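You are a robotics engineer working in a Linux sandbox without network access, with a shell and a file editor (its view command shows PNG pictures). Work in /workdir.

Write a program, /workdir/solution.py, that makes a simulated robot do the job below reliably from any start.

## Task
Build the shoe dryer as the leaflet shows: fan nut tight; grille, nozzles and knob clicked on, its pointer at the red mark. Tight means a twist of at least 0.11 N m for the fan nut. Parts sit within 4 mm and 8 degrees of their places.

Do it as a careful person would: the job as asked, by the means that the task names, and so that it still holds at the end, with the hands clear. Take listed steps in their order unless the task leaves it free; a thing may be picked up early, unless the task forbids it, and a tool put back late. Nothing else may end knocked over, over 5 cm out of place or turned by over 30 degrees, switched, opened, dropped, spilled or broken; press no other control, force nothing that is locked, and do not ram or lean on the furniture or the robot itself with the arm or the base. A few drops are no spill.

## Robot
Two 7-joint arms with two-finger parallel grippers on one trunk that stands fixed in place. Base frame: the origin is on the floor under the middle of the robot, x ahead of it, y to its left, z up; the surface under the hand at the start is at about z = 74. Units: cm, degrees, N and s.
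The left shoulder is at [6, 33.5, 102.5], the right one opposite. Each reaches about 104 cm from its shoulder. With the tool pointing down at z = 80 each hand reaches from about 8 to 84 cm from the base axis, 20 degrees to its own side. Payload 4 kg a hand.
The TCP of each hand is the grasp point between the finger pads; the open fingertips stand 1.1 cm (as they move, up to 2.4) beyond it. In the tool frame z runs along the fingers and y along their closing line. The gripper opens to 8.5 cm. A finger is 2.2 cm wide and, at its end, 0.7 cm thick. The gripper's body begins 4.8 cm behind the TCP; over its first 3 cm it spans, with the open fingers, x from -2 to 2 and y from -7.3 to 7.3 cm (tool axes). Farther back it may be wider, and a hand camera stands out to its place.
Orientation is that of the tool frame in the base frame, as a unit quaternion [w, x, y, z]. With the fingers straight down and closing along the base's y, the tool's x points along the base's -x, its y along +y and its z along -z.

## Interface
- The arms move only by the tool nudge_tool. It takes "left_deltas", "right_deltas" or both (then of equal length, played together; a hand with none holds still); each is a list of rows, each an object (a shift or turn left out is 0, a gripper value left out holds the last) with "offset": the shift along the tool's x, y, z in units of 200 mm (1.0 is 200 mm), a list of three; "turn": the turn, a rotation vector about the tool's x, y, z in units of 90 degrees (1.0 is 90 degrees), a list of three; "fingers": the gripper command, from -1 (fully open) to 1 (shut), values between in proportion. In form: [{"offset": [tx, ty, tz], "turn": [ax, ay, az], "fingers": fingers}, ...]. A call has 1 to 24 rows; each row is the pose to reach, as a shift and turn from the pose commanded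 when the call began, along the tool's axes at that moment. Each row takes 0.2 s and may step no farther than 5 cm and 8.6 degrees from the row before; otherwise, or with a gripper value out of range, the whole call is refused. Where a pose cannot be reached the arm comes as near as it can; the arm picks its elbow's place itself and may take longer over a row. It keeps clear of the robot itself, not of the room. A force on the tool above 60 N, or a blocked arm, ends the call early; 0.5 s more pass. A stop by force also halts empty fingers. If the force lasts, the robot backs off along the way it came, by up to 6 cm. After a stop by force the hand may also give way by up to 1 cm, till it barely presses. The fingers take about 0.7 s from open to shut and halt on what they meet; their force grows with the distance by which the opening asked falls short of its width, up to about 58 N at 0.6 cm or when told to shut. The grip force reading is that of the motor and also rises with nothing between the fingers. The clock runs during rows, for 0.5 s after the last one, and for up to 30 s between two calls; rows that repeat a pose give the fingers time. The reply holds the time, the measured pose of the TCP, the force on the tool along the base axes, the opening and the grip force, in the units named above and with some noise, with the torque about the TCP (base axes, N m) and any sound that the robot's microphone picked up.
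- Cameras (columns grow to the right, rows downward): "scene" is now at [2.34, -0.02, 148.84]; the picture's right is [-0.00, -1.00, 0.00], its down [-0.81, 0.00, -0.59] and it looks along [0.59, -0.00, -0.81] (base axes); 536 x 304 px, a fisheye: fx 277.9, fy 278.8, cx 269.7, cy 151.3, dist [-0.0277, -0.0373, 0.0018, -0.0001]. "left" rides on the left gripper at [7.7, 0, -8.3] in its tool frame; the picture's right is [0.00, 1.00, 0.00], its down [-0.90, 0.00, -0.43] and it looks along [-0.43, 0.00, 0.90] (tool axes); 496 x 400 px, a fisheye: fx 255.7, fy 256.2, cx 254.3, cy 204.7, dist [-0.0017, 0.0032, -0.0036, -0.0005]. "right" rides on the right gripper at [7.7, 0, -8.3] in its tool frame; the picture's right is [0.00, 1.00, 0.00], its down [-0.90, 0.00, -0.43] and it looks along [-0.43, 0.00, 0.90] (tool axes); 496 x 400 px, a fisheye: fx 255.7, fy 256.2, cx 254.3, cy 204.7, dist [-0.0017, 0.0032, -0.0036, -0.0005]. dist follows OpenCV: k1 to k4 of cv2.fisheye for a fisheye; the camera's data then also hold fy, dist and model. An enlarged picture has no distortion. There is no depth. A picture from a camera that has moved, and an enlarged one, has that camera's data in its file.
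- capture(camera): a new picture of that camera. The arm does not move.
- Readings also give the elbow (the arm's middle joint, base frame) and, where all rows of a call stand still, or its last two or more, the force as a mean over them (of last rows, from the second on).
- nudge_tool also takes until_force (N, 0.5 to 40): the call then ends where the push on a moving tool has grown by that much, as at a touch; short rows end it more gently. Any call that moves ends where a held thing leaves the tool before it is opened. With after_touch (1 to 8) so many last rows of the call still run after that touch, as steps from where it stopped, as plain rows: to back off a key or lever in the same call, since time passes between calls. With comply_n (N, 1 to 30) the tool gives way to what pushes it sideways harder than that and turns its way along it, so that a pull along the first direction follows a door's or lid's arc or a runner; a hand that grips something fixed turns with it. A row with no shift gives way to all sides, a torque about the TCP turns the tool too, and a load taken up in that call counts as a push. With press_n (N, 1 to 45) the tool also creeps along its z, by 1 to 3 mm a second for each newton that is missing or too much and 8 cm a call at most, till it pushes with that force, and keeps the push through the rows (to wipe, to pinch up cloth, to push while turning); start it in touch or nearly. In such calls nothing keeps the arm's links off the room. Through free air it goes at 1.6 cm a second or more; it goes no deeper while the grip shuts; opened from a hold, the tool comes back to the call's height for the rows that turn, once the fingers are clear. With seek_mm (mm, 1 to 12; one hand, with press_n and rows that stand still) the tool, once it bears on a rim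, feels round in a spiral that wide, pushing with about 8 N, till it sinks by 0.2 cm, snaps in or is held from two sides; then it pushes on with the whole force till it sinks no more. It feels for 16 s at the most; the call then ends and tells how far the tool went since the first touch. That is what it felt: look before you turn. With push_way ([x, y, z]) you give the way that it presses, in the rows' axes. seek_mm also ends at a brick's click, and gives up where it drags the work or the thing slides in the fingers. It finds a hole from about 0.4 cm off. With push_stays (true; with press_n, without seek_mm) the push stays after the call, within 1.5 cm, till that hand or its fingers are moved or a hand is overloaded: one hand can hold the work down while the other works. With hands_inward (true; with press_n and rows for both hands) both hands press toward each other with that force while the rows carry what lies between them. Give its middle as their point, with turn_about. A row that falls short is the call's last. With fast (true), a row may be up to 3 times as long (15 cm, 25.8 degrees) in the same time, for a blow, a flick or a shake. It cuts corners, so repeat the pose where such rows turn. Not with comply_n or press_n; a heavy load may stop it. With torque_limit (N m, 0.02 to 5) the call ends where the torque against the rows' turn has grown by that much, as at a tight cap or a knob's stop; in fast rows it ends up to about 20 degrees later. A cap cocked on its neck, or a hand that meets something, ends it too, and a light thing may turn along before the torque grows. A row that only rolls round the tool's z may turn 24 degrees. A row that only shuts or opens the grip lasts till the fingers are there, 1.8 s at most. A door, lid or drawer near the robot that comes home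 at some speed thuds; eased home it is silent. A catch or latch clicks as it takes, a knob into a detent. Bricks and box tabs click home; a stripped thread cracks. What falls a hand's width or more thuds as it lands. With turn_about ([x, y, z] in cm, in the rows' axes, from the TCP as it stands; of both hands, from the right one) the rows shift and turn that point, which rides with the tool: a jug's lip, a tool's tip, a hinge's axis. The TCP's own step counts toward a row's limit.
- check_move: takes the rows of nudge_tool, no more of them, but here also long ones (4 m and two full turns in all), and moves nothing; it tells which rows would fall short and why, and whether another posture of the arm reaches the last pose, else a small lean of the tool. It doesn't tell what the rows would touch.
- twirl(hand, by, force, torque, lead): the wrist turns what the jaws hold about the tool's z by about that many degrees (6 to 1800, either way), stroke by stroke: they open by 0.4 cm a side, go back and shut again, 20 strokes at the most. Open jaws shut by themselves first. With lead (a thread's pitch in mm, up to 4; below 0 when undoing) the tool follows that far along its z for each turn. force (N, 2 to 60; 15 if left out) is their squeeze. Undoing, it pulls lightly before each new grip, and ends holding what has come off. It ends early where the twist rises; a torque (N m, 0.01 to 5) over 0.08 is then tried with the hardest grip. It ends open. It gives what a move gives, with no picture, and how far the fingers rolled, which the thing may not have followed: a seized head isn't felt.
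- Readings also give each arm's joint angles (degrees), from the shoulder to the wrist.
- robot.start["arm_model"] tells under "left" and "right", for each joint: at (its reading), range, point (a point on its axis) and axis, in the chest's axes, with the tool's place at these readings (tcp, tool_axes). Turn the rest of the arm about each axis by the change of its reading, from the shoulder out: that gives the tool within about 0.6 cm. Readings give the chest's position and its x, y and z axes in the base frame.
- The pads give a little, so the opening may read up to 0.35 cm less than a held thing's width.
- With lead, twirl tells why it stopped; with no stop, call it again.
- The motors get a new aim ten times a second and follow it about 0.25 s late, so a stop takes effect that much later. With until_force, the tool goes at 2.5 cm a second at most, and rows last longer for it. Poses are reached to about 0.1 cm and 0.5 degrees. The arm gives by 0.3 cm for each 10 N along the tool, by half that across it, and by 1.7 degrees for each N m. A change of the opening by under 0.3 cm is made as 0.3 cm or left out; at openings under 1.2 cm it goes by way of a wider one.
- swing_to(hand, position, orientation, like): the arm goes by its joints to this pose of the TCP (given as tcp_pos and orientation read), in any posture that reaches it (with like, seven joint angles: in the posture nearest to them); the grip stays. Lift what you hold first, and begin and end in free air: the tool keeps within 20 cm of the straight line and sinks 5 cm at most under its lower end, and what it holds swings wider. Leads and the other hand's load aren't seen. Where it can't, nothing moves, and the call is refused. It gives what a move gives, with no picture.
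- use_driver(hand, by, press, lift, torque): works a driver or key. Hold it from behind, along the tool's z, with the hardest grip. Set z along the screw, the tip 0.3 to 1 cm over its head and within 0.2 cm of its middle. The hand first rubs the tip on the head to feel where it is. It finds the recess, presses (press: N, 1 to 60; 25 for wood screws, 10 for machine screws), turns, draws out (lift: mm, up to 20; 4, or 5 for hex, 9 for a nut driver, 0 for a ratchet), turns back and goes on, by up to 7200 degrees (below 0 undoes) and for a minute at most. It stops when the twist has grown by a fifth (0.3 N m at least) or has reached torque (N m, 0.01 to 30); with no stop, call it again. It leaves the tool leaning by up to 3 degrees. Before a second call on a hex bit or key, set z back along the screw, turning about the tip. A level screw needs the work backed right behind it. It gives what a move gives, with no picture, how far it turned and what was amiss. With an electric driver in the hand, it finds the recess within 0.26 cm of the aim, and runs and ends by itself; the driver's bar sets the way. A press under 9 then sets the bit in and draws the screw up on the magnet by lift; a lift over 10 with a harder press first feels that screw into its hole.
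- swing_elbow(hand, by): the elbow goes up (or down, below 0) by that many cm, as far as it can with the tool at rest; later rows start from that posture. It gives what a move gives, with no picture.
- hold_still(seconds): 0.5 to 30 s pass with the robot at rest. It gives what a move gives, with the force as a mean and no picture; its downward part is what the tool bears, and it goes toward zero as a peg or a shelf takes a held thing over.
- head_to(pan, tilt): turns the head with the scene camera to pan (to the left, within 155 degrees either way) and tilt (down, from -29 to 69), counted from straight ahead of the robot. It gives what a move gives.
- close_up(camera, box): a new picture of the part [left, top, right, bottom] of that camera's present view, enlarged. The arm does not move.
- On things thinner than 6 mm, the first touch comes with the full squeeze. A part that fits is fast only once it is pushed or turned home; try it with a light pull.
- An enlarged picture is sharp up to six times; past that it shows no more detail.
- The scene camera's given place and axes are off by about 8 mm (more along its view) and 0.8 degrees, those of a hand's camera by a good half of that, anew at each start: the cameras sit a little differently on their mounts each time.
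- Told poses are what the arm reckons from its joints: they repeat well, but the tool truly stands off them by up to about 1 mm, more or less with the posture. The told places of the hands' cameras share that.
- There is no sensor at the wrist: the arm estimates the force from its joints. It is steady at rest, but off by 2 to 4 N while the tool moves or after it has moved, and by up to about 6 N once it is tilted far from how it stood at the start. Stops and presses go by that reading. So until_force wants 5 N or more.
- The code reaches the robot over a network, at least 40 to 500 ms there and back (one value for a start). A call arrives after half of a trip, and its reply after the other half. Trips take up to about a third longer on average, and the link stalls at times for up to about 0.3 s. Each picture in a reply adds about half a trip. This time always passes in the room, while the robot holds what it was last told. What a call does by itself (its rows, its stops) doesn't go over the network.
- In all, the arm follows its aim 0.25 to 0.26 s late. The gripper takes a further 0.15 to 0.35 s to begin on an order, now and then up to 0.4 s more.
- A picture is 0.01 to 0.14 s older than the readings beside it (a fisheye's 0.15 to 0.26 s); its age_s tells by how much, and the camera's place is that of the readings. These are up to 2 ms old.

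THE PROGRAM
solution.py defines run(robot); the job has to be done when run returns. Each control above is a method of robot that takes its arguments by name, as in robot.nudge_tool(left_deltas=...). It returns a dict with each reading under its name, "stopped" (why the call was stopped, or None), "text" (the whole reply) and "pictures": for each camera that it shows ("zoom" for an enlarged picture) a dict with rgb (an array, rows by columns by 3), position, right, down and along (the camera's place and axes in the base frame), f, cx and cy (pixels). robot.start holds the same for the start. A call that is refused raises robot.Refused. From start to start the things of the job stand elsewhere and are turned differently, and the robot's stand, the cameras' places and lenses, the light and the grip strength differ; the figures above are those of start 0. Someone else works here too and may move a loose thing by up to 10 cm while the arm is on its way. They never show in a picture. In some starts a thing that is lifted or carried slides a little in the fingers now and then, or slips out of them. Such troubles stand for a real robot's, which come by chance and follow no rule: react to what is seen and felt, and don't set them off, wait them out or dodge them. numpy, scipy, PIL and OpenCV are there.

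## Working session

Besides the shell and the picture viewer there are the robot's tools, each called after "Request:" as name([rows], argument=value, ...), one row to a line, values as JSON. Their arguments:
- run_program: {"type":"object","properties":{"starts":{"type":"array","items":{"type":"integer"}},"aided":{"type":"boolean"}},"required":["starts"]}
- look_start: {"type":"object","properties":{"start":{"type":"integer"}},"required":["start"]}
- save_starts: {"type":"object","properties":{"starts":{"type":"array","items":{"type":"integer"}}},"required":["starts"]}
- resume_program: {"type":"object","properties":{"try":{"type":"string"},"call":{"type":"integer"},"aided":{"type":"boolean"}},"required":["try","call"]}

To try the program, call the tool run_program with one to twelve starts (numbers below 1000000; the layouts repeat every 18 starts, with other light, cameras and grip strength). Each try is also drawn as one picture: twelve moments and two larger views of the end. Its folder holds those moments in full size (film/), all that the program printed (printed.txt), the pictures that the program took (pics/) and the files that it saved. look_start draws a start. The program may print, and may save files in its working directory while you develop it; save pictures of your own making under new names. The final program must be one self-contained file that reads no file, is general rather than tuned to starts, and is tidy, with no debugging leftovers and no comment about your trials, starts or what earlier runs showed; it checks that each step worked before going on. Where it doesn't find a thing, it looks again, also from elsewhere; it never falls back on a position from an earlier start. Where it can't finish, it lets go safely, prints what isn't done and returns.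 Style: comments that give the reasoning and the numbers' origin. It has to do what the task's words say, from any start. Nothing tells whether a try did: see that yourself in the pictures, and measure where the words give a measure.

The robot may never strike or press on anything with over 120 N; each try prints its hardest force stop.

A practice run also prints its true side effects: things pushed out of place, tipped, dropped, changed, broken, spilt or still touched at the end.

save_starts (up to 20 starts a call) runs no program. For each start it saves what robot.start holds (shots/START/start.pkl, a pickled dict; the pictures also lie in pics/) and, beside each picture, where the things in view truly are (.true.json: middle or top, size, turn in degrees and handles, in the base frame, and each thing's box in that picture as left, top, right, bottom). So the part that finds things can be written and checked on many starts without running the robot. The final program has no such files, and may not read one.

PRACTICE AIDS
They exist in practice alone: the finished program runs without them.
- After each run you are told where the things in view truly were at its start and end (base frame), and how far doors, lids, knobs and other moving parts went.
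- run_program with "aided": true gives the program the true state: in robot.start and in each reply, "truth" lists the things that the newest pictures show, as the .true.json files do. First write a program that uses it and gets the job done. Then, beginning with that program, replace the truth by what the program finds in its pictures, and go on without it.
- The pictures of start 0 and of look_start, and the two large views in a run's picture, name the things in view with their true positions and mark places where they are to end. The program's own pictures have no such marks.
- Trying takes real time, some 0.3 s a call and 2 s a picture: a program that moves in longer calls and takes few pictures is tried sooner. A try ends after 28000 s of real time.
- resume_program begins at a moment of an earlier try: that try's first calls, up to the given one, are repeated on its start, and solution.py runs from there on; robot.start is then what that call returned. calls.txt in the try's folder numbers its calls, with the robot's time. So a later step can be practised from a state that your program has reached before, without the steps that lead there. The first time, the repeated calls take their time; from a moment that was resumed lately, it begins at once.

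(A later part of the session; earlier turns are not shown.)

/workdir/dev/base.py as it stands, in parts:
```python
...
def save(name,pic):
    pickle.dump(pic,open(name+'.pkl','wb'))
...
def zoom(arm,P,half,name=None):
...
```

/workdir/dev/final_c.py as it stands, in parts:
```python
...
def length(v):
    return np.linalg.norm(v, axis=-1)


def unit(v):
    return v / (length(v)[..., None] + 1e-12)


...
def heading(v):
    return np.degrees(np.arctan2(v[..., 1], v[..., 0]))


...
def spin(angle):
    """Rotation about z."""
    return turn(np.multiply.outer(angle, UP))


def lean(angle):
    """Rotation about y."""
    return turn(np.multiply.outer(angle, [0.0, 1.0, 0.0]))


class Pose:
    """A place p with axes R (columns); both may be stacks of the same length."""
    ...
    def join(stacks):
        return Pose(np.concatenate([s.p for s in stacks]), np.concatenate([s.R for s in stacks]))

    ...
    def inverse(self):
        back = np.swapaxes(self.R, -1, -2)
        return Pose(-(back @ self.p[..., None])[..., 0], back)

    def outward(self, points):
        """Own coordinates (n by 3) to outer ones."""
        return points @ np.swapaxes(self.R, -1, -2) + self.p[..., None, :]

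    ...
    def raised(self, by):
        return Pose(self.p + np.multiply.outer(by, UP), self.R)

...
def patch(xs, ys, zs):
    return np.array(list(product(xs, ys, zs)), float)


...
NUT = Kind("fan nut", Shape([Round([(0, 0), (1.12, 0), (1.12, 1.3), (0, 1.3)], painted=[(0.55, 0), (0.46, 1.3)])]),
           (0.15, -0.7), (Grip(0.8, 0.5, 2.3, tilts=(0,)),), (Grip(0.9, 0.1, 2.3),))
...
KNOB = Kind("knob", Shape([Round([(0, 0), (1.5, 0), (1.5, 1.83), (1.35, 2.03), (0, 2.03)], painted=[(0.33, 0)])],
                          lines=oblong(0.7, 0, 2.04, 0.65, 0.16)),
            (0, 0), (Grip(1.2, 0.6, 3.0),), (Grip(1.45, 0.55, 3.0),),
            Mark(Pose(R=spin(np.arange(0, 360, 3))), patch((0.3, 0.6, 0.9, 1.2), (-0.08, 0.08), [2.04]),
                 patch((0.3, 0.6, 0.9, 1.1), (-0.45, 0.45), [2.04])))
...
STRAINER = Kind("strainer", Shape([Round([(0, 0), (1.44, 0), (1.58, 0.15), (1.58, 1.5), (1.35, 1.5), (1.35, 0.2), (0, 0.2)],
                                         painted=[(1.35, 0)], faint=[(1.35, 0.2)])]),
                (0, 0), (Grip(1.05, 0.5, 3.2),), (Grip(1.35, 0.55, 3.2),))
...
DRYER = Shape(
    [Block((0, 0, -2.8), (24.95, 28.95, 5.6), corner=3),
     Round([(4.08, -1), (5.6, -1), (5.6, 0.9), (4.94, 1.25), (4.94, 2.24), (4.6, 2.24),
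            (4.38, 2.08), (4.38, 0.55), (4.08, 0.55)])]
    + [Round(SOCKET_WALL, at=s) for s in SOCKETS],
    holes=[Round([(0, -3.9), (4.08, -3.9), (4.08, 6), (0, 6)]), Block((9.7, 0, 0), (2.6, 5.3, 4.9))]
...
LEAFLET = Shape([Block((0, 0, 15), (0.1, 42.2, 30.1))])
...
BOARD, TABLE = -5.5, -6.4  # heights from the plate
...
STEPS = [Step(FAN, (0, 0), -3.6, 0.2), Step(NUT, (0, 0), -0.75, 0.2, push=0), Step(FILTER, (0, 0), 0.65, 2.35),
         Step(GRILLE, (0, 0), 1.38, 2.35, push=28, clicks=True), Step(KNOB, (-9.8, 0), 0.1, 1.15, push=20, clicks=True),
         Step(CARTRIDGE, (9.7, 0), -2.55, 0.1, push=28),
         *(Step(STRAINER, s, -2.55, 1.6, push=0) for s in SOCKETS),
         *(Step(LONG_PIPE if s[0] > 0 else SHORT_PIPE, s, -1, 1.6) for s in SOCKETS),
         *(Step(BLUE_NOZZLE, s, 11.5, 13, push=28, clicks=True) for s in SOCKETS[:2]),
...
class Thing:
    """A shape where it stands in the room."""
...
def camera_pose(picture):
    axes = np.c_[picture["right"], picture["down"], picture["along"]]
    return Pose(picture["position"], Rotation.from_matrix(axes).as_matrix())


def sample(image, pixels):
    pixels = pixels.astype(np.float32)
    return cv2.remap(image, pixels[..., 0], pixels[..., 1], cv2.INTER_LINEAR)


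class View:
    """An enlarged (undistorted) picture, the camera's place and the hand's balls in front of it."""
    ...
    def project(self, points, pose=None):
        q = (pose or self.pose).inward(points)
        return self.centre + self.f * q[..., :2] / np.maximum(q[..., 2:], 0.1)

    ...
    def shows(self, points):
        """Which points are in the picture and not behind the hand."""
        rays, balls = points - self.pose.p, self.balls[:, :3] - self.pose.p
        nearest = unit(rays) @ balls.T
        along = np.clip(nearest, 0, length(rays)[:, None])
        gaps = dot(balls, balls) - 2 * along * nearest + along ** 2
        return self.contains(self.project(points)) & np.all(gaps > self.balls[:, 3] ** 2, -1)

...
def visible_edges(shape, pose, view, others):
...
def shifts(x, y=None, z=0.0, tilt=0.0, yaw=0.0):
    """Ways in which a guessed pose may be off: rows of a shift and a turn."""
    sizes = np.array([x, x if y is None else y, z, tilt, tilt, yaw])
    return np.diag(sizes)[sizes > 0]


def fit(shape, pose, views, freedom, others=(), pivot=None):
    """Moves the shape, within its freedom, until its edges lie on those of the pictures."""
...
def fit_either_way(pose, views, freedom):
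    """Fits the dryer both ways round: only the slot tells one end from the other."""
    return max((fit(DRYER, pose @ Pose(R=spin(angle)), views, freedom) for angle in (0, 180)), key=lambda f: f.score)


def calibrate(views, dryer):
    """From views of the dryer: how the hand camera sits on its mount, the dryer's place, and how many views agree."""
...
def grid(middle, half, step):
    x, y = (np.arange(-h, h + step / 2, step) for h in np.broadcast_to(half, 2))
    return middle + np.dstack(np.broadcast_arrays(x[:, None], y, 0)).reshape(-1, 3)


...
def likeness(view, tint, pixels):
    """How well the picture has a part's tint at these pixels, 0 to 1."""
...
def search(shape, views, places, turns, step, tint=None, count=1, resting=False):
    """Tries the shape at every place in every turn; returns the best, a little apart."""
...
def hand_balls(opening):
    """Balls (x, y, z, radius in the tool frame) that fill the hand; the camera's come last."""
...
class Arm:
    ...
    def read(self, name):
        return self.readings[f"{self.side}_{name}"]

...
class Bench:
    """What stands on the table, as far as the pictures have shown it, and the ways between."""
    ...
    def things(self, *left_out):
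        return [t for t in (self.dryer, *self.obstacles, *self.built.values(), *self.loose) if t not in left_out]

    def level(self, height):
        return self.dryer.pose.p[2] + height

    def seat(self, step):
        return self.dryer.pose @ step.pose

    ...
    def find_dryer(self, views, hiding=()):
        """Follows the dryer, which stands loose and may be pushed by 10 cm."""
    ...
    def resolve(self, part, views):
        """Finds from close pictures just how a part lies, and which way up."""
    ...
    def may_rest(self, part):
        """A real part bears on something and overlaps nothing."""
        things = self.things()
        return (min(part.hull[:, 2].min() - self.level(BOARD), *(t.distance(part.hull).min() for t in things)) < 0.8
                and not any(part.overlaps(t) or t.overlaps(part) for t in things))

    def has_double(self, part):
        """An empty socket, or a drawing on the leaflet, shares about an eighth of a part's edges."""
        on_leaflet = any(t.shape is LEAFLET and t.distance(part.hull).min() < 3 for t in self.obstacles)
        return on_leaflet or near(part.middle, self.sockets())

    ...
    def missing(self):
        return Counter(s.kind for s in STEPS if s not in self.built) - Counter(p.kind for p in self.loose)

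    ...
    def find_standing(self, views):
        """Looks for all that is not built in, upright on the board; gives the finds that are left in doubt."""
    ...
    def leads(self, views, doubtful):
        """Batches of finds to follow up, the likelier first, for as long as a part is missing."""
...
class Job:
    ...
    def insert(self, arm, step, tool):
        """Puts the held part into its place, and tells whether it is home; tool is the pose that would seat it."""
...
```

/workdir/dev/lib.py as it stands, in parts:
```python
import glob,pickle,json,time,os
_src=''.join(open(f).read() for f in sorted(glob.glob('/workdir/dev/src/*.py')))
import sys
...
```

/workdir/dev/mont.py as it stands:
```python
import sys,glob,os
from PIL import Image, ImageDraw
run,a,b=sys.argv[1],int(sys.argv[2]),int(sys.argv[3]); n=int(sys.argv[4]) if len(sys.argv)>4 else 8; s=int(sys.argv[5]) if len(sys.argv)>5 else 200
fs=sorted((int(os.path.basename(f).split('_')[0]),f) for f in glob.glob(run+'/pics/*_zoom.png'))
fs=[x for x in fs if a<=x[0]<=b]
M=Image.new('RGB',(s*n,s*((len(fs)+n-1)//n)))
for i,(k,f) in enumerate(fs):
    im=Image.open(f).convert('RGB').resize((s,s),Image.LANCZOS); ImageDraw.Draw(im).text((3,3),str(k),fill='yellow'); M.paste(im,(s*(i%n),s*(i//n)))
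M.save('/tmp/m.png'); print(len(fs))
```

View /tmp/m.png

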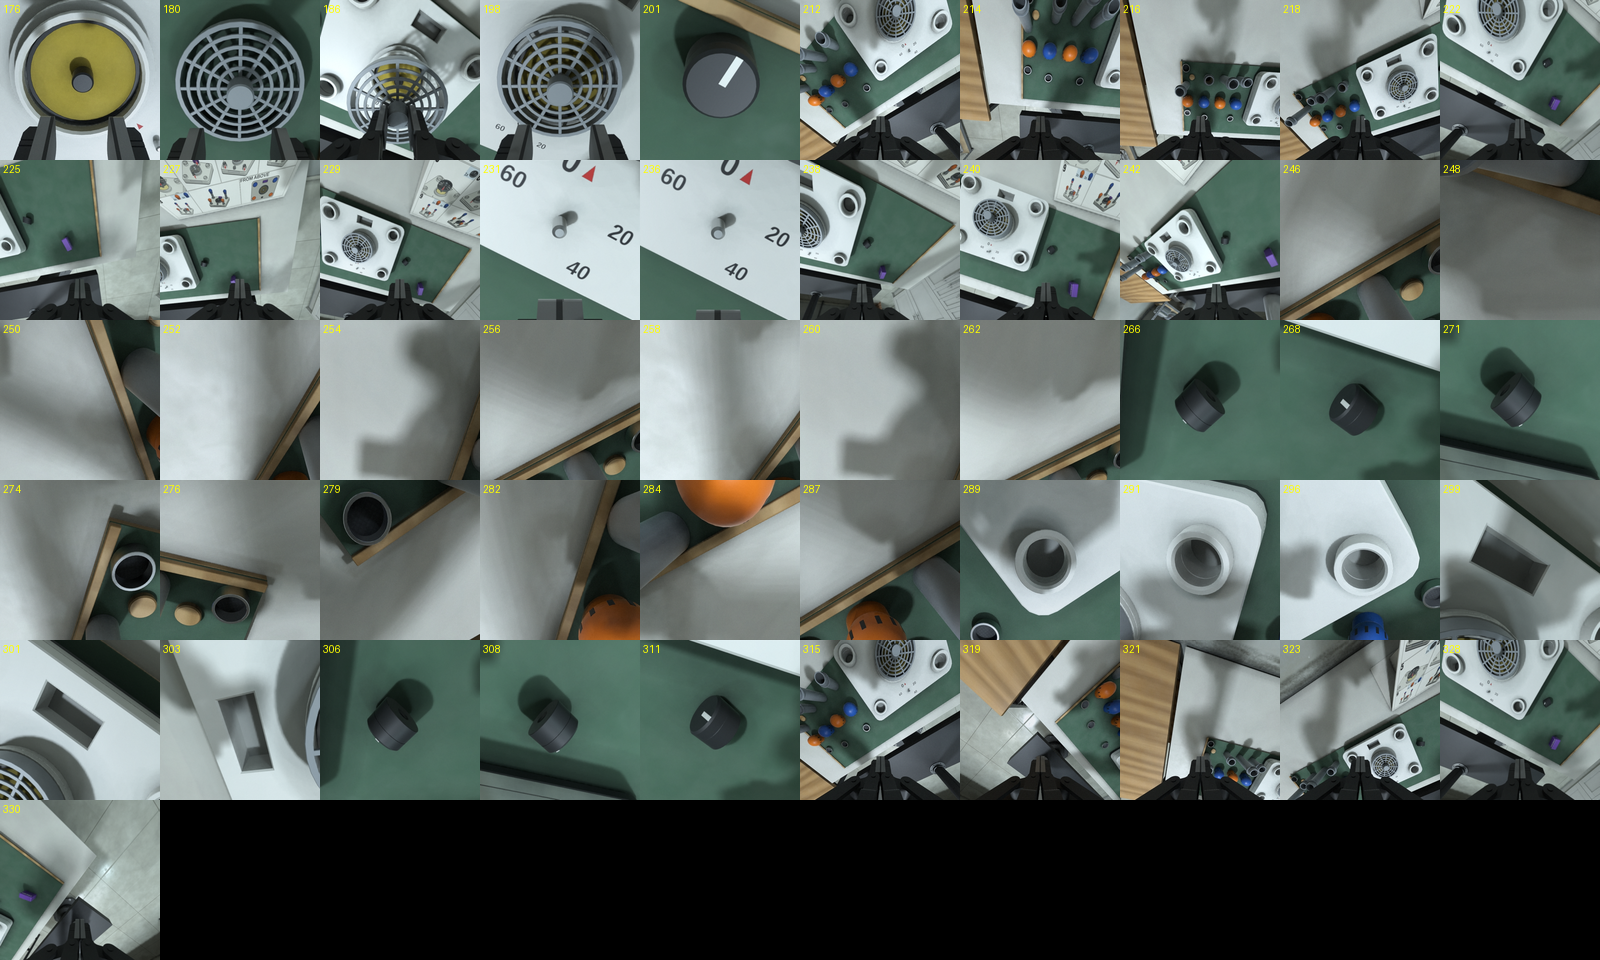

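```bash
cd /workdir; cat > dev/offline.py <<'E'
import sys,glob,json,os,pickle,importlib.util
import numpy as np
from PIL import Image, ImageDraw
src=''.join(open(f).read() for f in sorted(glob.glob('/workdir/dev/src/*.py')))
open('/tmp/sol_dev.py','w').write(src) if not os.path.exists('/tmp/sol_dev.py') or open('/tmp/sol_dev.py').read()!=src else None
sys.path.insert(0,'/tmp')
from sol_dev import *
import sol_dev as S
def load(f):
    d=json.load(open(f.replace('.png','.json')))
    d={k:(np.array(v) if isinstance(v,list) else v) for k,v in d.items()}
    d['rgb']=np.array(Image.open(f).convert('RGB')); return d
CAM=Pose([7.7,0,-8.3],Rotation.from_matrix(np.c_[[0,1,0],[-0.9,0,-0.43],[-0.43,0,0.9]]).as_matrix())
def zooms(run):
    return dict(sorted((int(os.path.basename(f).split('_')[0]),f) for f in glob.glob(run+'/pics/*_zoom.png')))
def mkview(f,mount=None,white=(0,0),opening=0):
    p=load(f); tool=camera_pose(p)@CAM.inverse(); b=hand_balls(opening)[:-4]
    v=View(p,mount or Pose(),white,np.c_[tool.outward(b[:,:3]),b[:,3]]); v.rgb=p['rgb']; v.tool=tool; return v
def calib(run):
    """mounts and whites of both arms and the dryer, from the run's first pictures"""
    c='/tmp/cal_'+os.path.basename(run)+'.pkl'
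    if os.path.exists(c):
        d=pickle.load(open(c,'rb')); return [(Pose(*m),w) for m,w in d[0]],Pose(*d[1]),[Thing(LEAFLET,Pose(*x)) for x in d[2]]
    fs=list(zooms(run).values()); ps=[load(f) for f in fs[:8]]
    head=[p for p in ps if p['position'][2]>145 and abs(p['position'][1])<5 and p['position'][0]<10]
    close,wide=(View(p,Pose(),(0,0),np.empty((0,4))) for p in head[-2:])
    places=np.concatenate([grid(np.array([55,0,74-TABLE+z]),(20,28),0.8) for z in (-2,0,2)])
    found=search(DRYER,[close],places,spin(np.arange(0,180,4)),0.8)[0]
    for _ in range(3): found=fit_either_way(found.pose,[close],shifts(0.6,z=0.6,tilt=1,yaw=3))
    table=found.pose.p[2]+TABLE
    card=search(LEAFLET,[wide],grid(np.array([80,0,table]),(25,60),1),spin(np.arange(-20,21,3))@lean(31),1,resting=True)[0]
    cards=[card.pose.raised(74-table)] if card.score>0.4 else []
    d=Pose(found.pose.p,spin(heading(found.pose.R[:,0]))).raised(74-table); arms=[]
    for k in range(2):
        views=[mkview(f) for f in fs[len(head)+9*k:][:9]]
        mount,pose,n=calibrate(views[4:]+views[:4],d)
        d=fit_either_way(pose,views[4:],shifts(0.01)).pose
        plate=pose.outward(patch((-2,0,2),(-11,-9,9,11),[0]))
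        white=np.median(np.concatenate([sample(v.tint,v.project(plate)[None])[0][v.shows(plate)] for v in views[4:]]),axis=0)
        arms.append((mount,white))
    pickle.dump(([((m.p,m.R),w) for m,w in arms],(d.p,d.R),[(x.p,x.R) for x in cards]),open(c,'wb'))
    return arms,d,[Thing(LEAFLET,x) for x in cards]
def draw(items,s=400,out='/tmp/m.png',n=3):
    """items: (view, shape, pose, label)"""
    M=Image.new('RGB',(s*n,s*((len(items)+n-1)//n)))
    for i,(v,shape,pose,label) in enumerate(items):
        im=Image.fromarray(np.uint8(255*(v.rgb/255.)**0.6)).resize((s,s),Image.LANCZOS); D=ImageDraw.Draw(im)
        if shape is not None:
            pts,_,_=visible_edges(shape,pose,v,())
            for x,y in v.project(pose.outward(pts))*s/v.size[0]: D.point((x,y),fill='red')
        D.text((3,3),label,fill='yellow'); M.paste(im,(s*(i%n),s*(i//n)))
    M.save(out)
E
cat > dev/t_2028.py <<'E'
from offline import *
run='/workdir/runs/036_start2028'; arms,d,cards=calib(run); Z=zooms(run)
print(d.p,heading(d.R[:,0]))
b=Bench(d,cards); items=[]
for ks in ((266,268,271),(306,308,311)):
    views=[mkview(Z[k],*arms[1]) for k in ks]
    part=Thing(KNOB.shape,Pose((47.5,-21.8,b.level(BOARD))),KNOB); b.loose=[part]
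    f=b.resolve(part,views)
    t=Thing(KNOB.shape,f.pose,KNOB); b.loose=[]
    print(ks,round(f.score,2),f.count,np.round(t.middle,2),round(float(f.pose.tilt)),b.may_rest(t),b.has_double(t),[v.size for v in views])
    items+=[(v,KNOB.shape,f.pose,f'{k} {f.score:.2f}') for v,k in zip(views,ks)]
draw(items,500)
E
cd dev; time python3 t_2028.py
```

```text
[49.09480968 -1.96497303 80.35492196] -0.049922929116777606
(266, 268, 271) 0.52 806 [ 47.52 -21.79  76.37] 85 True False [array([496, 496]), array([496, 496]), array([496, 496])]
(306, 308, 311) 0.46 811 [ 47.53 -21.72  76.38] 84 True False [array([496, 496]), array([496, 496]), array([496, 496])]
real	0m20.543s
user	0m29.879s
sys	0m0.464s
```

View /tmp/m.png

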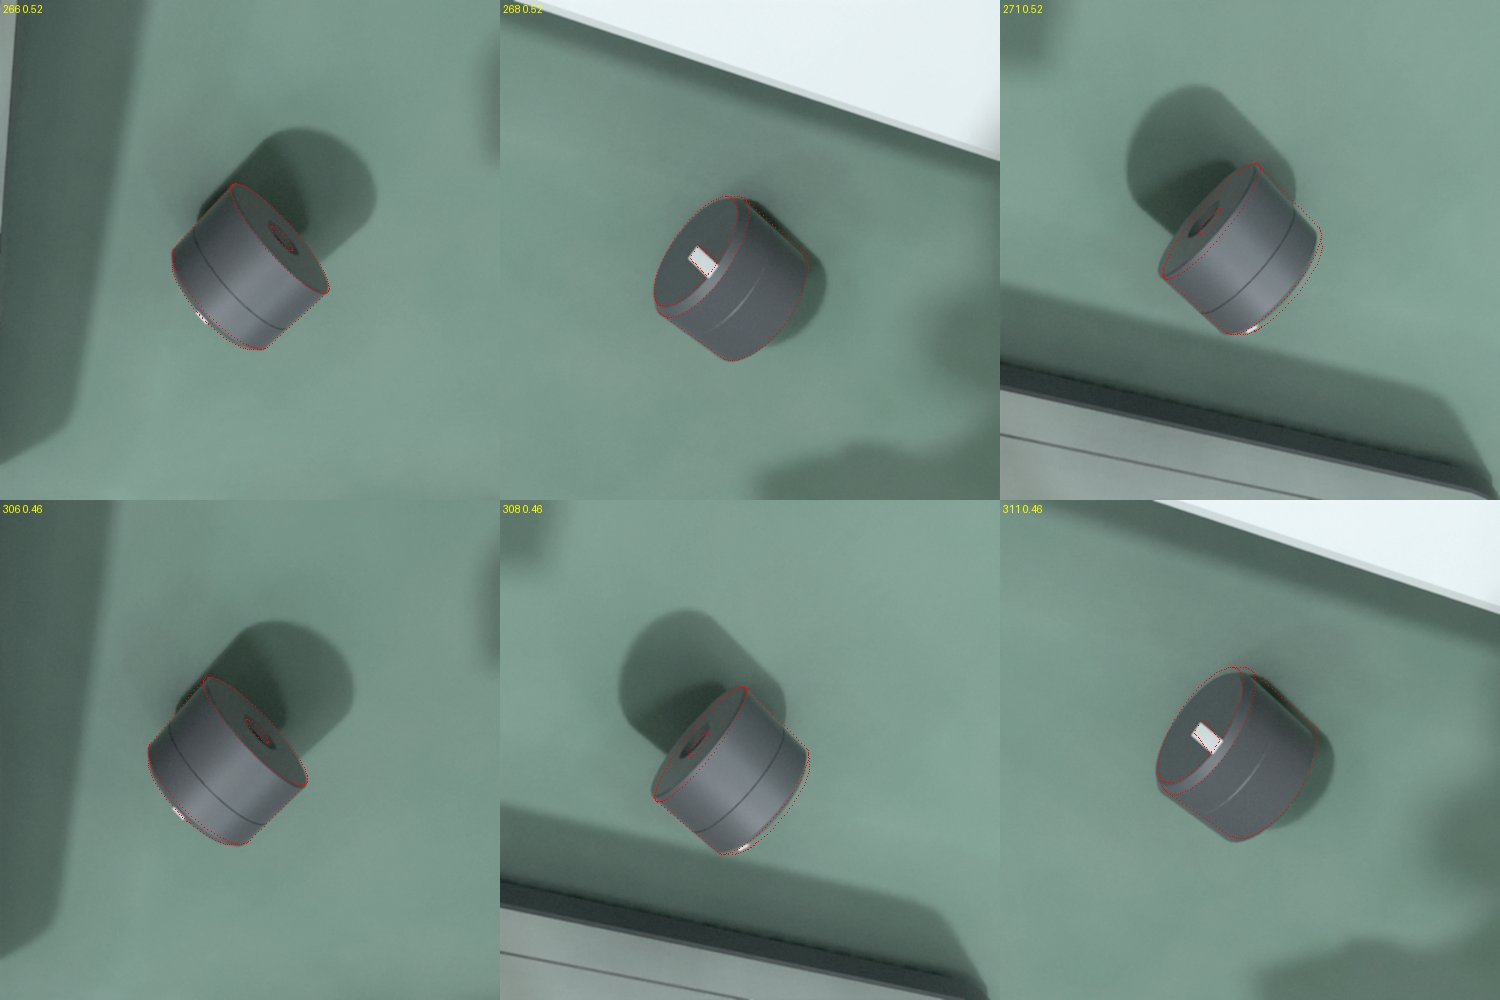

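```bash
cd /workdir; grep -n -E "hold_still|twirl" runs/036_start2021/calls.txt | head -30; python3 dev/mont.py runs/036_start2021 70 290 12 133
```

```text
77:77 166.1 s twirl
86:86 180.6 s hold_still
183:183 425.6 s hold_still
282:282 678.7 s hold_still
381:381 926.2 s hold_still
498:498 1231.2 s hold_still
608:608 1480.0 s twirl
618:618 1557.8 s twirl
620:620 1618.8 s twirl
622:622 1671.2 s twirl
71
```

View /tmp/m.png

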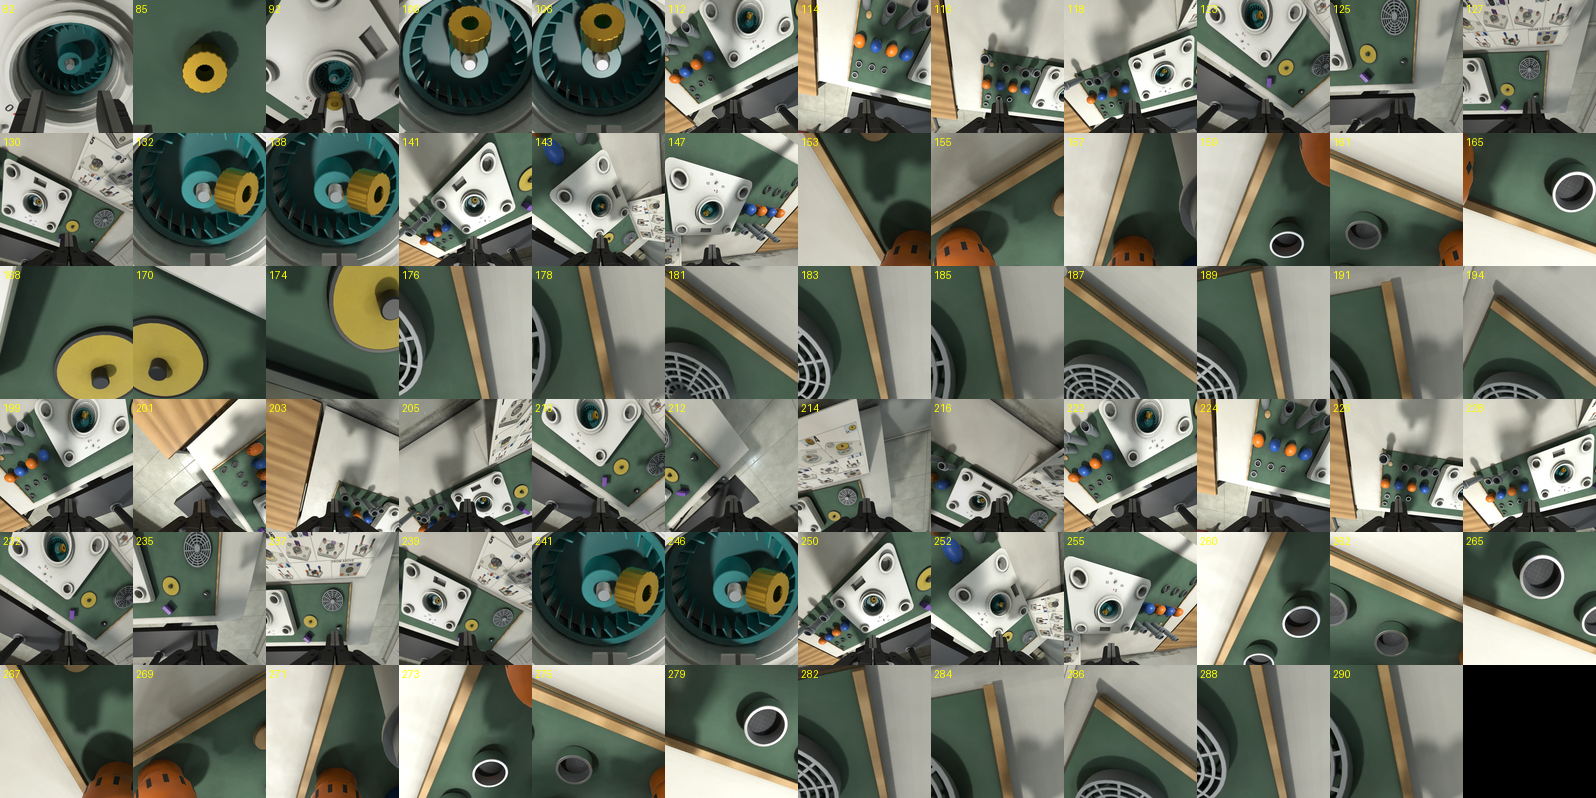

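```bash
cd /workdir; cat > dev/t_leads.py <<'E'
from offline import *
import time
def setup(run,ks,nbuilt):
    run='/workdir/runs/'+run; arms,d,cards=calib(run); Z=zooms(run)
    b=Bench(d,cards)
    for s in STEPS[:nbuilt]: b.built[s]=Thing(s.kind.shape,b.seat(s),s.kind)
    views=[mkview(Z[k],*arms[i//4]) for i,k in enumerate(ks)]
    b.find_dryer(views); doubtful=b.find_standing(views)
    return b,views,doubtful,arms,Z
def show(b,views,doubtful,true,top=7):
    t=time.time()
    for finds in b.leads(views,doubtful):
        fs=sorted([(k,f) for k,f in finds if b.missing()[k]],key=lambda x:-x[1].support)
        print(' batch',len(fs),f'{time.time()-t:.0f}s')
        for i,(k,f) in enumerate(fs):
            p=Thing(k.shape,f.pose,k); hit=length(p.middle-true)<1.8
            if i<top or hit: print('   ',i,k.name,np.round(p.middle,1),f'tilt {f.pose.tilt:.0f} score {f.score:.2f} n {f.count:.0f} sup {f.support:.0f} rest {b.may_rest(p)} dbl {b.has_double(p)}','<== TRUE' if hit else '')
if __name__=='__main__':
    b,views,doubtful,arms,Z=setup('036_start2021',(112,114,116,118,123,125,127,130),1)
    print(b.dryer.pose.p,{k.name:n for k,n in b.missing().items()})
    # where the nut is
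    vs=[mkview(Z[100],*arms[1]),mkview(Z[132],*arms[0])]
    part=Thing(NUT.shape,Pose(b.dryer.pose.p+(2,0,-2)),NUT)
    best=None
    for off in ((2,0),(0,2),(-2,0),(0,-2)):
        part.pose=Pose(b.dryer.pose.p+(*off,-2)); f=b.resolve(part,vs)
        best=f if best is None or f.support>best.support else best
    true=Thing(NUT.shape,best.pose).middle; print('nut',true,best.score,best.pose.tilt,true-b.dryer.pose.p,b.may_rest(Thing(NUT.shape,best.pose)))
    show(b,views,doubtful,true)
    zv=[mkview(Z[k],*arms[0]) for k in (141,143,147)]; print('zone',[np.round(v.pose.p) for v in zv]); show(b,zv,(),true)
E
cd dev; time python3 t_leads.py; cd ..; python3 dev/mont.py runs/036_start2021 85 106 4 400
```

```text
[49.06008304  2.98470191 80.38577547] {'fan nut': 1}
nut [50.25413337  1.80989147 79.66827887] 0.5868846019261148 51.871870506855 [ 1.19405033 -1.17481043 -0.7174966 ] True
 batch 14 6s
    0 fan nut [ 45.8 -43.7  76. ] tilt 78 score 0.51 n 123 sup 25 rest True dbl False 
    1 fan nut [ 54.2 -43.7  76. ] tilt 78 score 0.54 n 105 sup 25 rest True dbl False 
    2 fan nut [ 56.3 -43.7  76. ] tilt 79 score 0.57 n 89 sup 24 rest True dbl False 
    3 fan nut [ 59.1 -43.8  75.8] tilt 78 score 0.53 n 91 sup 21 rest True dbl False 
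    4 fan nut [50.3  1.7 79.4] tilt 9 score 0.43 n 138 sup 18 rest True dbl False <== TRUE
    5 fan nut [48.8  4.1 84.5] tilt 84 score 0.37 n 180 sup 13 rest False dbl False 
    6 fan nut [49.7  0.3 78.2] tilt 78 score 0.40 n 123 sup 12 rest True dbl False 
 batch 0 9s
 batch 24 29s
    0 fan nut [ 45.8 -43.7  76. ] tilt 78 score 0.51 n 123 sup 25 rest True dbl False 
    1 fan nut [ 54.2 -43.7  76. ] tilt 78 score 0.54 n 105 sup 25 rest True dbl False 
    2 fan nut [ 56.3 -43.7  76. ] tilt 79 score 0.57 n 89 sup 24 rest True dbl False 
    3 fan nut [ 59.1 -43.8  75.8] tilt 78 score 0.53 n 91 sup 21 rest True dbl False 
    4 fan nut [50.3  1.7 79.4] tilt 9 score 0.43 n 138 sup 18 rest True dbl False <== TRUE
    5 fan nut [50.3  1.8 79.8] tilt 46 score 0.41 n 154 sup 17 rest False dbl False <== TRUE
    6 fan nut [39.6 49.1 75.9] tilt 50 score 0.42 n 128 sup 15 rest True dbl False 
zone [array([ 59.,  -3., 110.]), array([ 42.,  14., 109.]), array([ 38.,  -7., 108.])]
 batch 10 3s
    0 fan nut [50.2  1.8 79.6] tilt 9 score 0.50 n 102 sup 20 rest False dbl False <== TRUE
    1 fan nut [ 44.5 -11.7  83.4] tilt 99 score 0.38 n 120 sup 10 rest False dbl False 
    2 fan nut [48.9  0.5 82.9] tilt 172 score 0.37 n 113 sup 8 rest True dbl False 
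    3 fan nut [ 81.6 -23.8  74.9] tilt 2 score 0.48 n 33 sup 6 rest True dbl False 
    4 fan nut [ 39.4 -17.6  75.7] tilt 84 score 0.40 n 33 sup 3 rest True dbl False 
    5 fan nut [ 42.4 -11.4  85.1] tilt 77 score 0.33 n 97 sup 3 rest False dbl False 
    6 fan nut [51.6  1.2 84. ] tilt 10 score 0.32 n 120 sup 2 rest True dbl False 
 batch 0 4s
 batch 20 14s
    0 fan nut [50.3  1.8 79.7] tilt 129 score 0.66 n 117 sup 43 rest False dbl False <== TRUE
    1 fan nut [52.1 48.  75.4] tilt 30 score 0.67 n 64 sup 24 rest True dbl False 
    2 fan nut [50.2  1.8 79.6] tilt 9 score 0.50 n 102 sup 20 rest False dbl False <== TRUE
    3 fan nut [39.6 48.  75.4] tilt 150 score 0.58 n 62 sup 17 rest True dbl False 
    4 fan nut [ 45.4 -16.2  75.6] tilt 53 score 0.51 n 52 sup 11 rest True dbl False 
    5 fan nut [ 44.5 -11.7  83.4] tilt 99 score 0.38 n 120 sup 10 rest False dbl False 
    6 fan nut [49.   0.5 83.1] tilt 147 score 0.38 n 120 sup 9 rest True dbl False 
4
real	1m26.173s
user	1m36.571s
sys	0m0.977s
```

View /tmp/m.png

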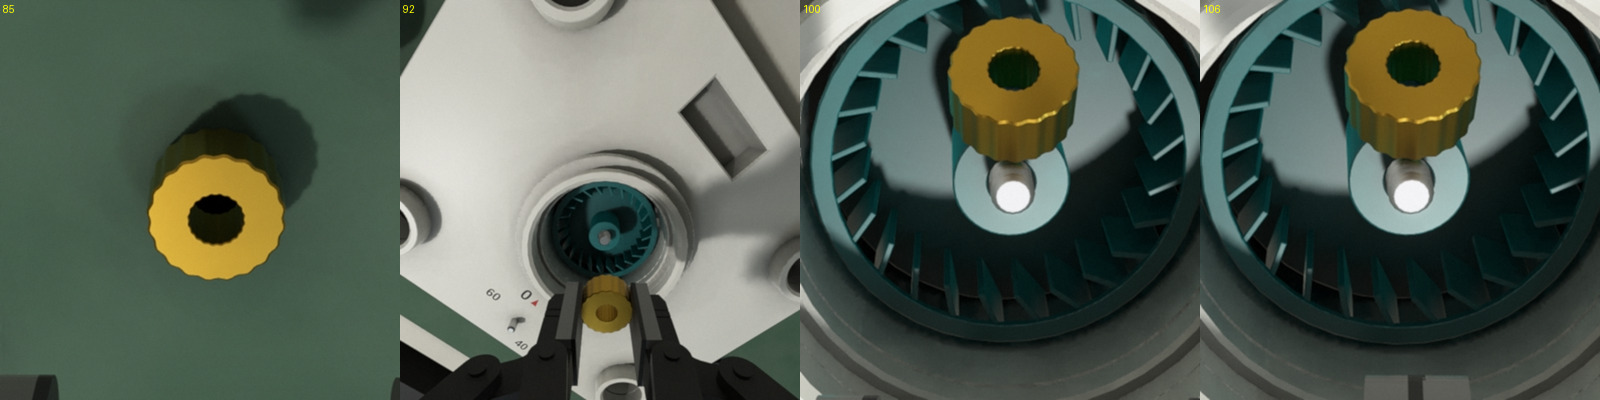

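```bash
cd /workdir; nproc; free -g | head -2; grep -l examined runs/*/log.txt | wc -l; for f in $(grep -l examined runs/*/log.txt); do d=$(dirname $f); echo -n "$(basename $d):$(grep -c examined $f):$(ls $d/pics 2>/dev/null | grep -c zoom.png) "; done; echo; grep -h examined runs/030_start2013/log.txt runs/026*/log.txt 2>/dev/null | head -5
```

```text
2
               total        used        free      shared  buff/cache   available
Mem:               3           0           3           0           0           3
47
014_start0:12:0 014_start12:3:0 014_start13:7:0 014_start2:8:0 014_start3:17:0 015_start1:1:0 015_start13:1:0 015_start14:1:0 015_start7:1:0 016_start7:90:0 017_start0:31:0 017_start11:1:0 017_start13:1:0 017_start7:27:0 017_start8:35:0 018_start0:47:0 018_start1:20:0 018_start10:16:0 018_start11:33:0 018_start14:17:0 018_start16:25:0 018_start2:31:0 018_start3:29:0 018_start4:2:0 018_start6:2:0 018_start7:35:0 018_start8:14:0 019_start1001:60:0 019_start1002:32:0 019_start1003:33:0 019_start1004:37:0 019_start1005:37:0 019_start1006:22:0 019_start1007:29:0 019_start1008:28:0 021_start1015:8:0 021_start1016:2:0 021_start1017:9:0 021_start1018:1:0 021_start1019:1:0 021_start1021:2:0 025_start1015:2:95 025_start1016:4:105 025_start1019:2:87 034_start1016:1:48 035_start3004:2:112 035_start3006:9:124 
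```

```bash
cd /workdir; cat > dev/t_trip.py <<'E'
from offline import *
def ray(p):
    c=camera_pose(p); w,h=496,496
    return c.p,unit(c.R@np.array([(w/2-p['cx'])/p['f'],(h/2-p['cy'])/p['f'],1]))
def triples(run):
    Z=zooms(run); ks=list(Z)[20:]; J={k:json.load(open(Z[k].replace('.png','.json'))) for k in ks}
    J={k:{a:np.array(b) if isinstance(b,list) else b for a,b in j.items()} for k,j in J.items()}
    out=[];i=0
    while i<len(ks)-2:
        t=ks[i:i+3]; rs=[ray(J[k]) for k in t]
        A=sum(np.eye(3)-np.outer(d,d) for _,d in rs); x=np.linalg.lstsq(A,sum((np.eye(3)-np.outer(d,d))@o for o,d in rs),rcond=None)[0]
        miss=max(length(np.cross(x-o,d)) for o,d in rs); ang=min(length(rs[a][1]-rs[b][1]) for a,b in ((0,1),(0,2),(1,2)))
        dist=[length(x-o) for o,_ in rs]; span=max(496/J[k]['f']*d for k,d in zip(t,dist))
        if miss<1.5 and ang>0.2 and 14<min(dist) and max(dist)<32 and span<16: out.append((t,x)); i+=3
        else: i+=1
    return out
if __name__=='__main__':
  if sys.argv[1]=='count':
    for r in sorted(glob.glob('/workdir/runs/*')):
        if len(glob.glob(r+'/pics/*zoom.png'))>25:
            n=len(triples(r))
            if n: print(os.path.basename(r),n,end='; ')
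  else:
   for a in sys.argv[1:]:
    name,lim=a.split(':'); run='/workdir/runs/'+name; arms,d,cards=calib(run); Z=zooms(run); res=[]
    for t,x in triples(run)[:int(lim)]:
        b=Bench(d,cards); side=int(length(x-(6,-33.5,102.5))<length(x-(6,33.5,102.5)))
        views=[mkview(Z[k],*arms[side]) for k in t]
        for kind in (KNOB,NUT,STRAINER):
            part=Thing(kind.shape,Pose(x-kind.shape.middle),kind); b.loose=[part]
            f=b.resolve(part,views); b.loose=[]
            each=[fit(kind.shape,f.pose,[v],shifts(0.07,z=0.07),b.things()) for v in views]
            th=Thing(kind.shape,f.pose,kind)
            tint=[float(likeness(v,kind.tint,v.project(((th.hull+th.middle)/2)[None])).mean()) for v in views]
            res.append(dict(run=name,t=t,side=side,kind=kind.name,p=f.pose.p,R=f.pose.R,score=f.score,n=f.count,each=[(e.score,e.count) for e in each],tint=tint,rest=b.may_rest(th),dbl=b.has_double(th)))
    pickle.dump(res,open(f'/tmp/trip_{name}.pkl','wb'))
E
cd dev; python3 t_trip.py count
```

```text
025_start1017 1; 025_start1019 1; 025_start1024 1; 026_start2002 1; 026_start2003 1; 026_start2005 2; 026_start2006 6; 026_start2007 1; 026_start2009 1; 030_start2017 2; 034_start1016 1; 035_start1025 1; 035_start3004 1; 035_start3006 9; 036_start2020 1; 036_start2021 30; 036_start2023 1; 036_start2027 3; 036_start2028 79; 
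```

```bash
cd /workdir/dev; md5sum ../solution.py; export OMP_NUM_THREADS=1 OPENBLAS_NUM_THREADS=1; (python3 t_trip.py 036_start2028:24 036_start2027:3 026_start2005:2 026_start2002:1 026_start2003:1 > /tmp/a.log 2>&1 &) ; timeout 560 python3 t_trip.py 026_start2006:6 035_start3006:9 030_start2017:2 036_start2020:1 036_start2023:1 035_start3004:1 034_start1016:1 026_start2007:1 026_start2009:1 > /tmp/b.log 2>&1; ls /tmp/trip_*; cat /tmp/a.log /tmp/b.log | tail
```

```text
8808c4778ad6263d230b383998699d40  ../solution.py
/tmp/trip_026_start2002.pkl
/tmp/trip_026_start2003.pkl
/tmp/trip_026_start2005.pkl
/tmp/trip_026_start2006.pkl
/tmp/trip_026_start2007.pkl
/tmp/trip_026_start2009.pkl
/tmp/trip_030_start2017.pkl
/tmp/trip_034_start1016.pkl
/tmp/trip_035_start3004.pkl
/tmp/trip_035_start3006.pkl
/tmp/trip_036_start2020.pkl
/tmp/trip_036_start2023.pkl
/tmp/trip_036_start2027.pkl
/tmp/trip_036_start2028.pkl
```

```bash
cd /workdir/dev; export OMP_NUM_THREADS=1 OPENBLAS_NUM_THREADS=1; python3 t_trip.py 036_start2021:30 & python3 t_trip.py 025_start1017:1 025_start1019:1 025_start1024:1 035_start1025:1; wait
cat > t_trip2.py <<'E'
from offline import *
R=[r for f in sorted(glob.glob('/tmp/trip_*.pkl')) for r in pickle.load(open(f,'rb'))]
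for r in R: r['e']=np.average([s for s,n in r['each']],weights=[n+1e-6 for s,n in r['each']])
R=[r for r in R if r['rest']]
sel=sorted([r for r in R if r['e']>0.47],key=lambda r:-r['e']); items=[]
K={k.name:k for k in (KNOB,NUT,STRAINER)}
for i,r in enumerate(sel[:48]):
    run='/workdir/runs/'+r['run']; arms,d,c=calib(run)
    v=mkview(zooms(run)[r['t'][0]],*arms[r['side']])
    items.append((v,K[r['kind']].shape,Pose(r['p'],r['R']),f"{r['run'][-4:]} {r['kind']}{' D' if r['dbl'] else ''}\nj{r['score']:.2f} e{r['e']:.2f}\nt{np.median(r['tint']):.2f}"))
print(len(R),len(sel)); draw(items,160,n=10)
E
python3 t_trip2.py
```

```text
195 23
```

View /tmp/m.png

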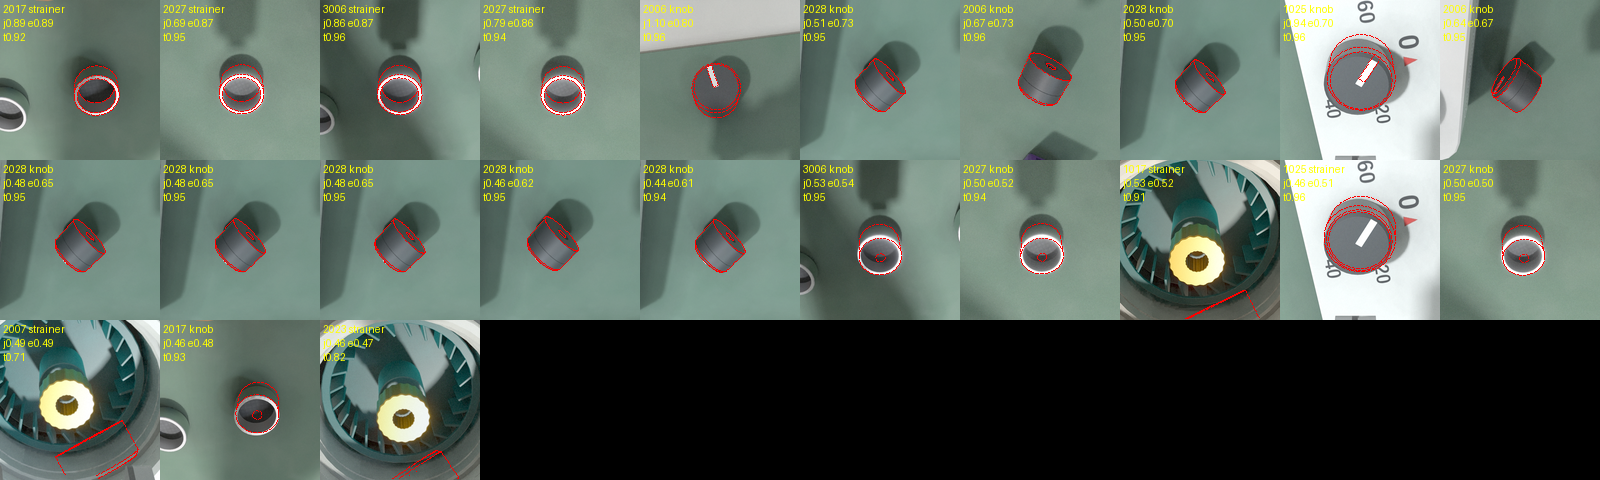

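```bash
cd /workdir; grep -n "class Shape" -A62 dev/src/10_geometry.py; cat dev/ed.py
```

```text
199:class Shape:
200-    """Solids less holes, with lines painted on them."""
201-
202-    def __init__(self, solids, holes=(), lines=()):
203-        self.solids, self.holes, self.lines = solids, holes, np.array(lines, float)
204-        self.hull = np.concatenate([s.hull for s in solids])
205-        self.middle = (self.hull.min(0) + self.hull.max(0)) / 2
206-        self.size, self.top = 2 * length(self.hull - self.middle).max(), self.hull[:, 2].max()
207-        self.turned_over = Pose(self.middle, lean(180)) @ Pose(-self.middle)
208-
209-    def distance(self, points):
210-        d = np.min([s.distance(points) for s in self.solids], axis=0)
211-        for hole in self.holes:
212-            d = np.maximum(d, -hole.distance(points))
213-        return d
214-
215-    def hides(self, points, eye):
216-        """Which points lie behind the shape's own material."""
217-        steps = np.cumsum(np.linspace(0.08, 0.4, 48))
218-        rays = points[:, None] + unit(eye - points)[:, None] * steps[:, None]
219-        return self.distance(rays).min(1) < -0.05
220-
221-    def edges(self, eye, spacing):
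222-        found = [s.edges(eye, spacing) for s in self.solids]
223-        for a, b in self.lines:
224-            count = max(2, int(length(b - a) / spacing))
225-            found.append((a + np.outer((np.arange(count) + 0.5) / count, b - a), np.tile(unit(b - a), (count, 1))))
226-        points, tangents = (np.concatenate(x) for x in zip(*found))
227-        seen = ~self.hides(points, eye) & (points[:, 2] > -0.01)  # what is sunk into the plate shows no edge
228-        return points[seen], tangents[seen]
def sub(f,a,b):
    s=open('/workdir/dev/src/'+f).read();assert s.count(a)==1,(f,a,s.count(a));open('/workdir/dev/src/'+f,'w').write(s.replace(a,b))
```

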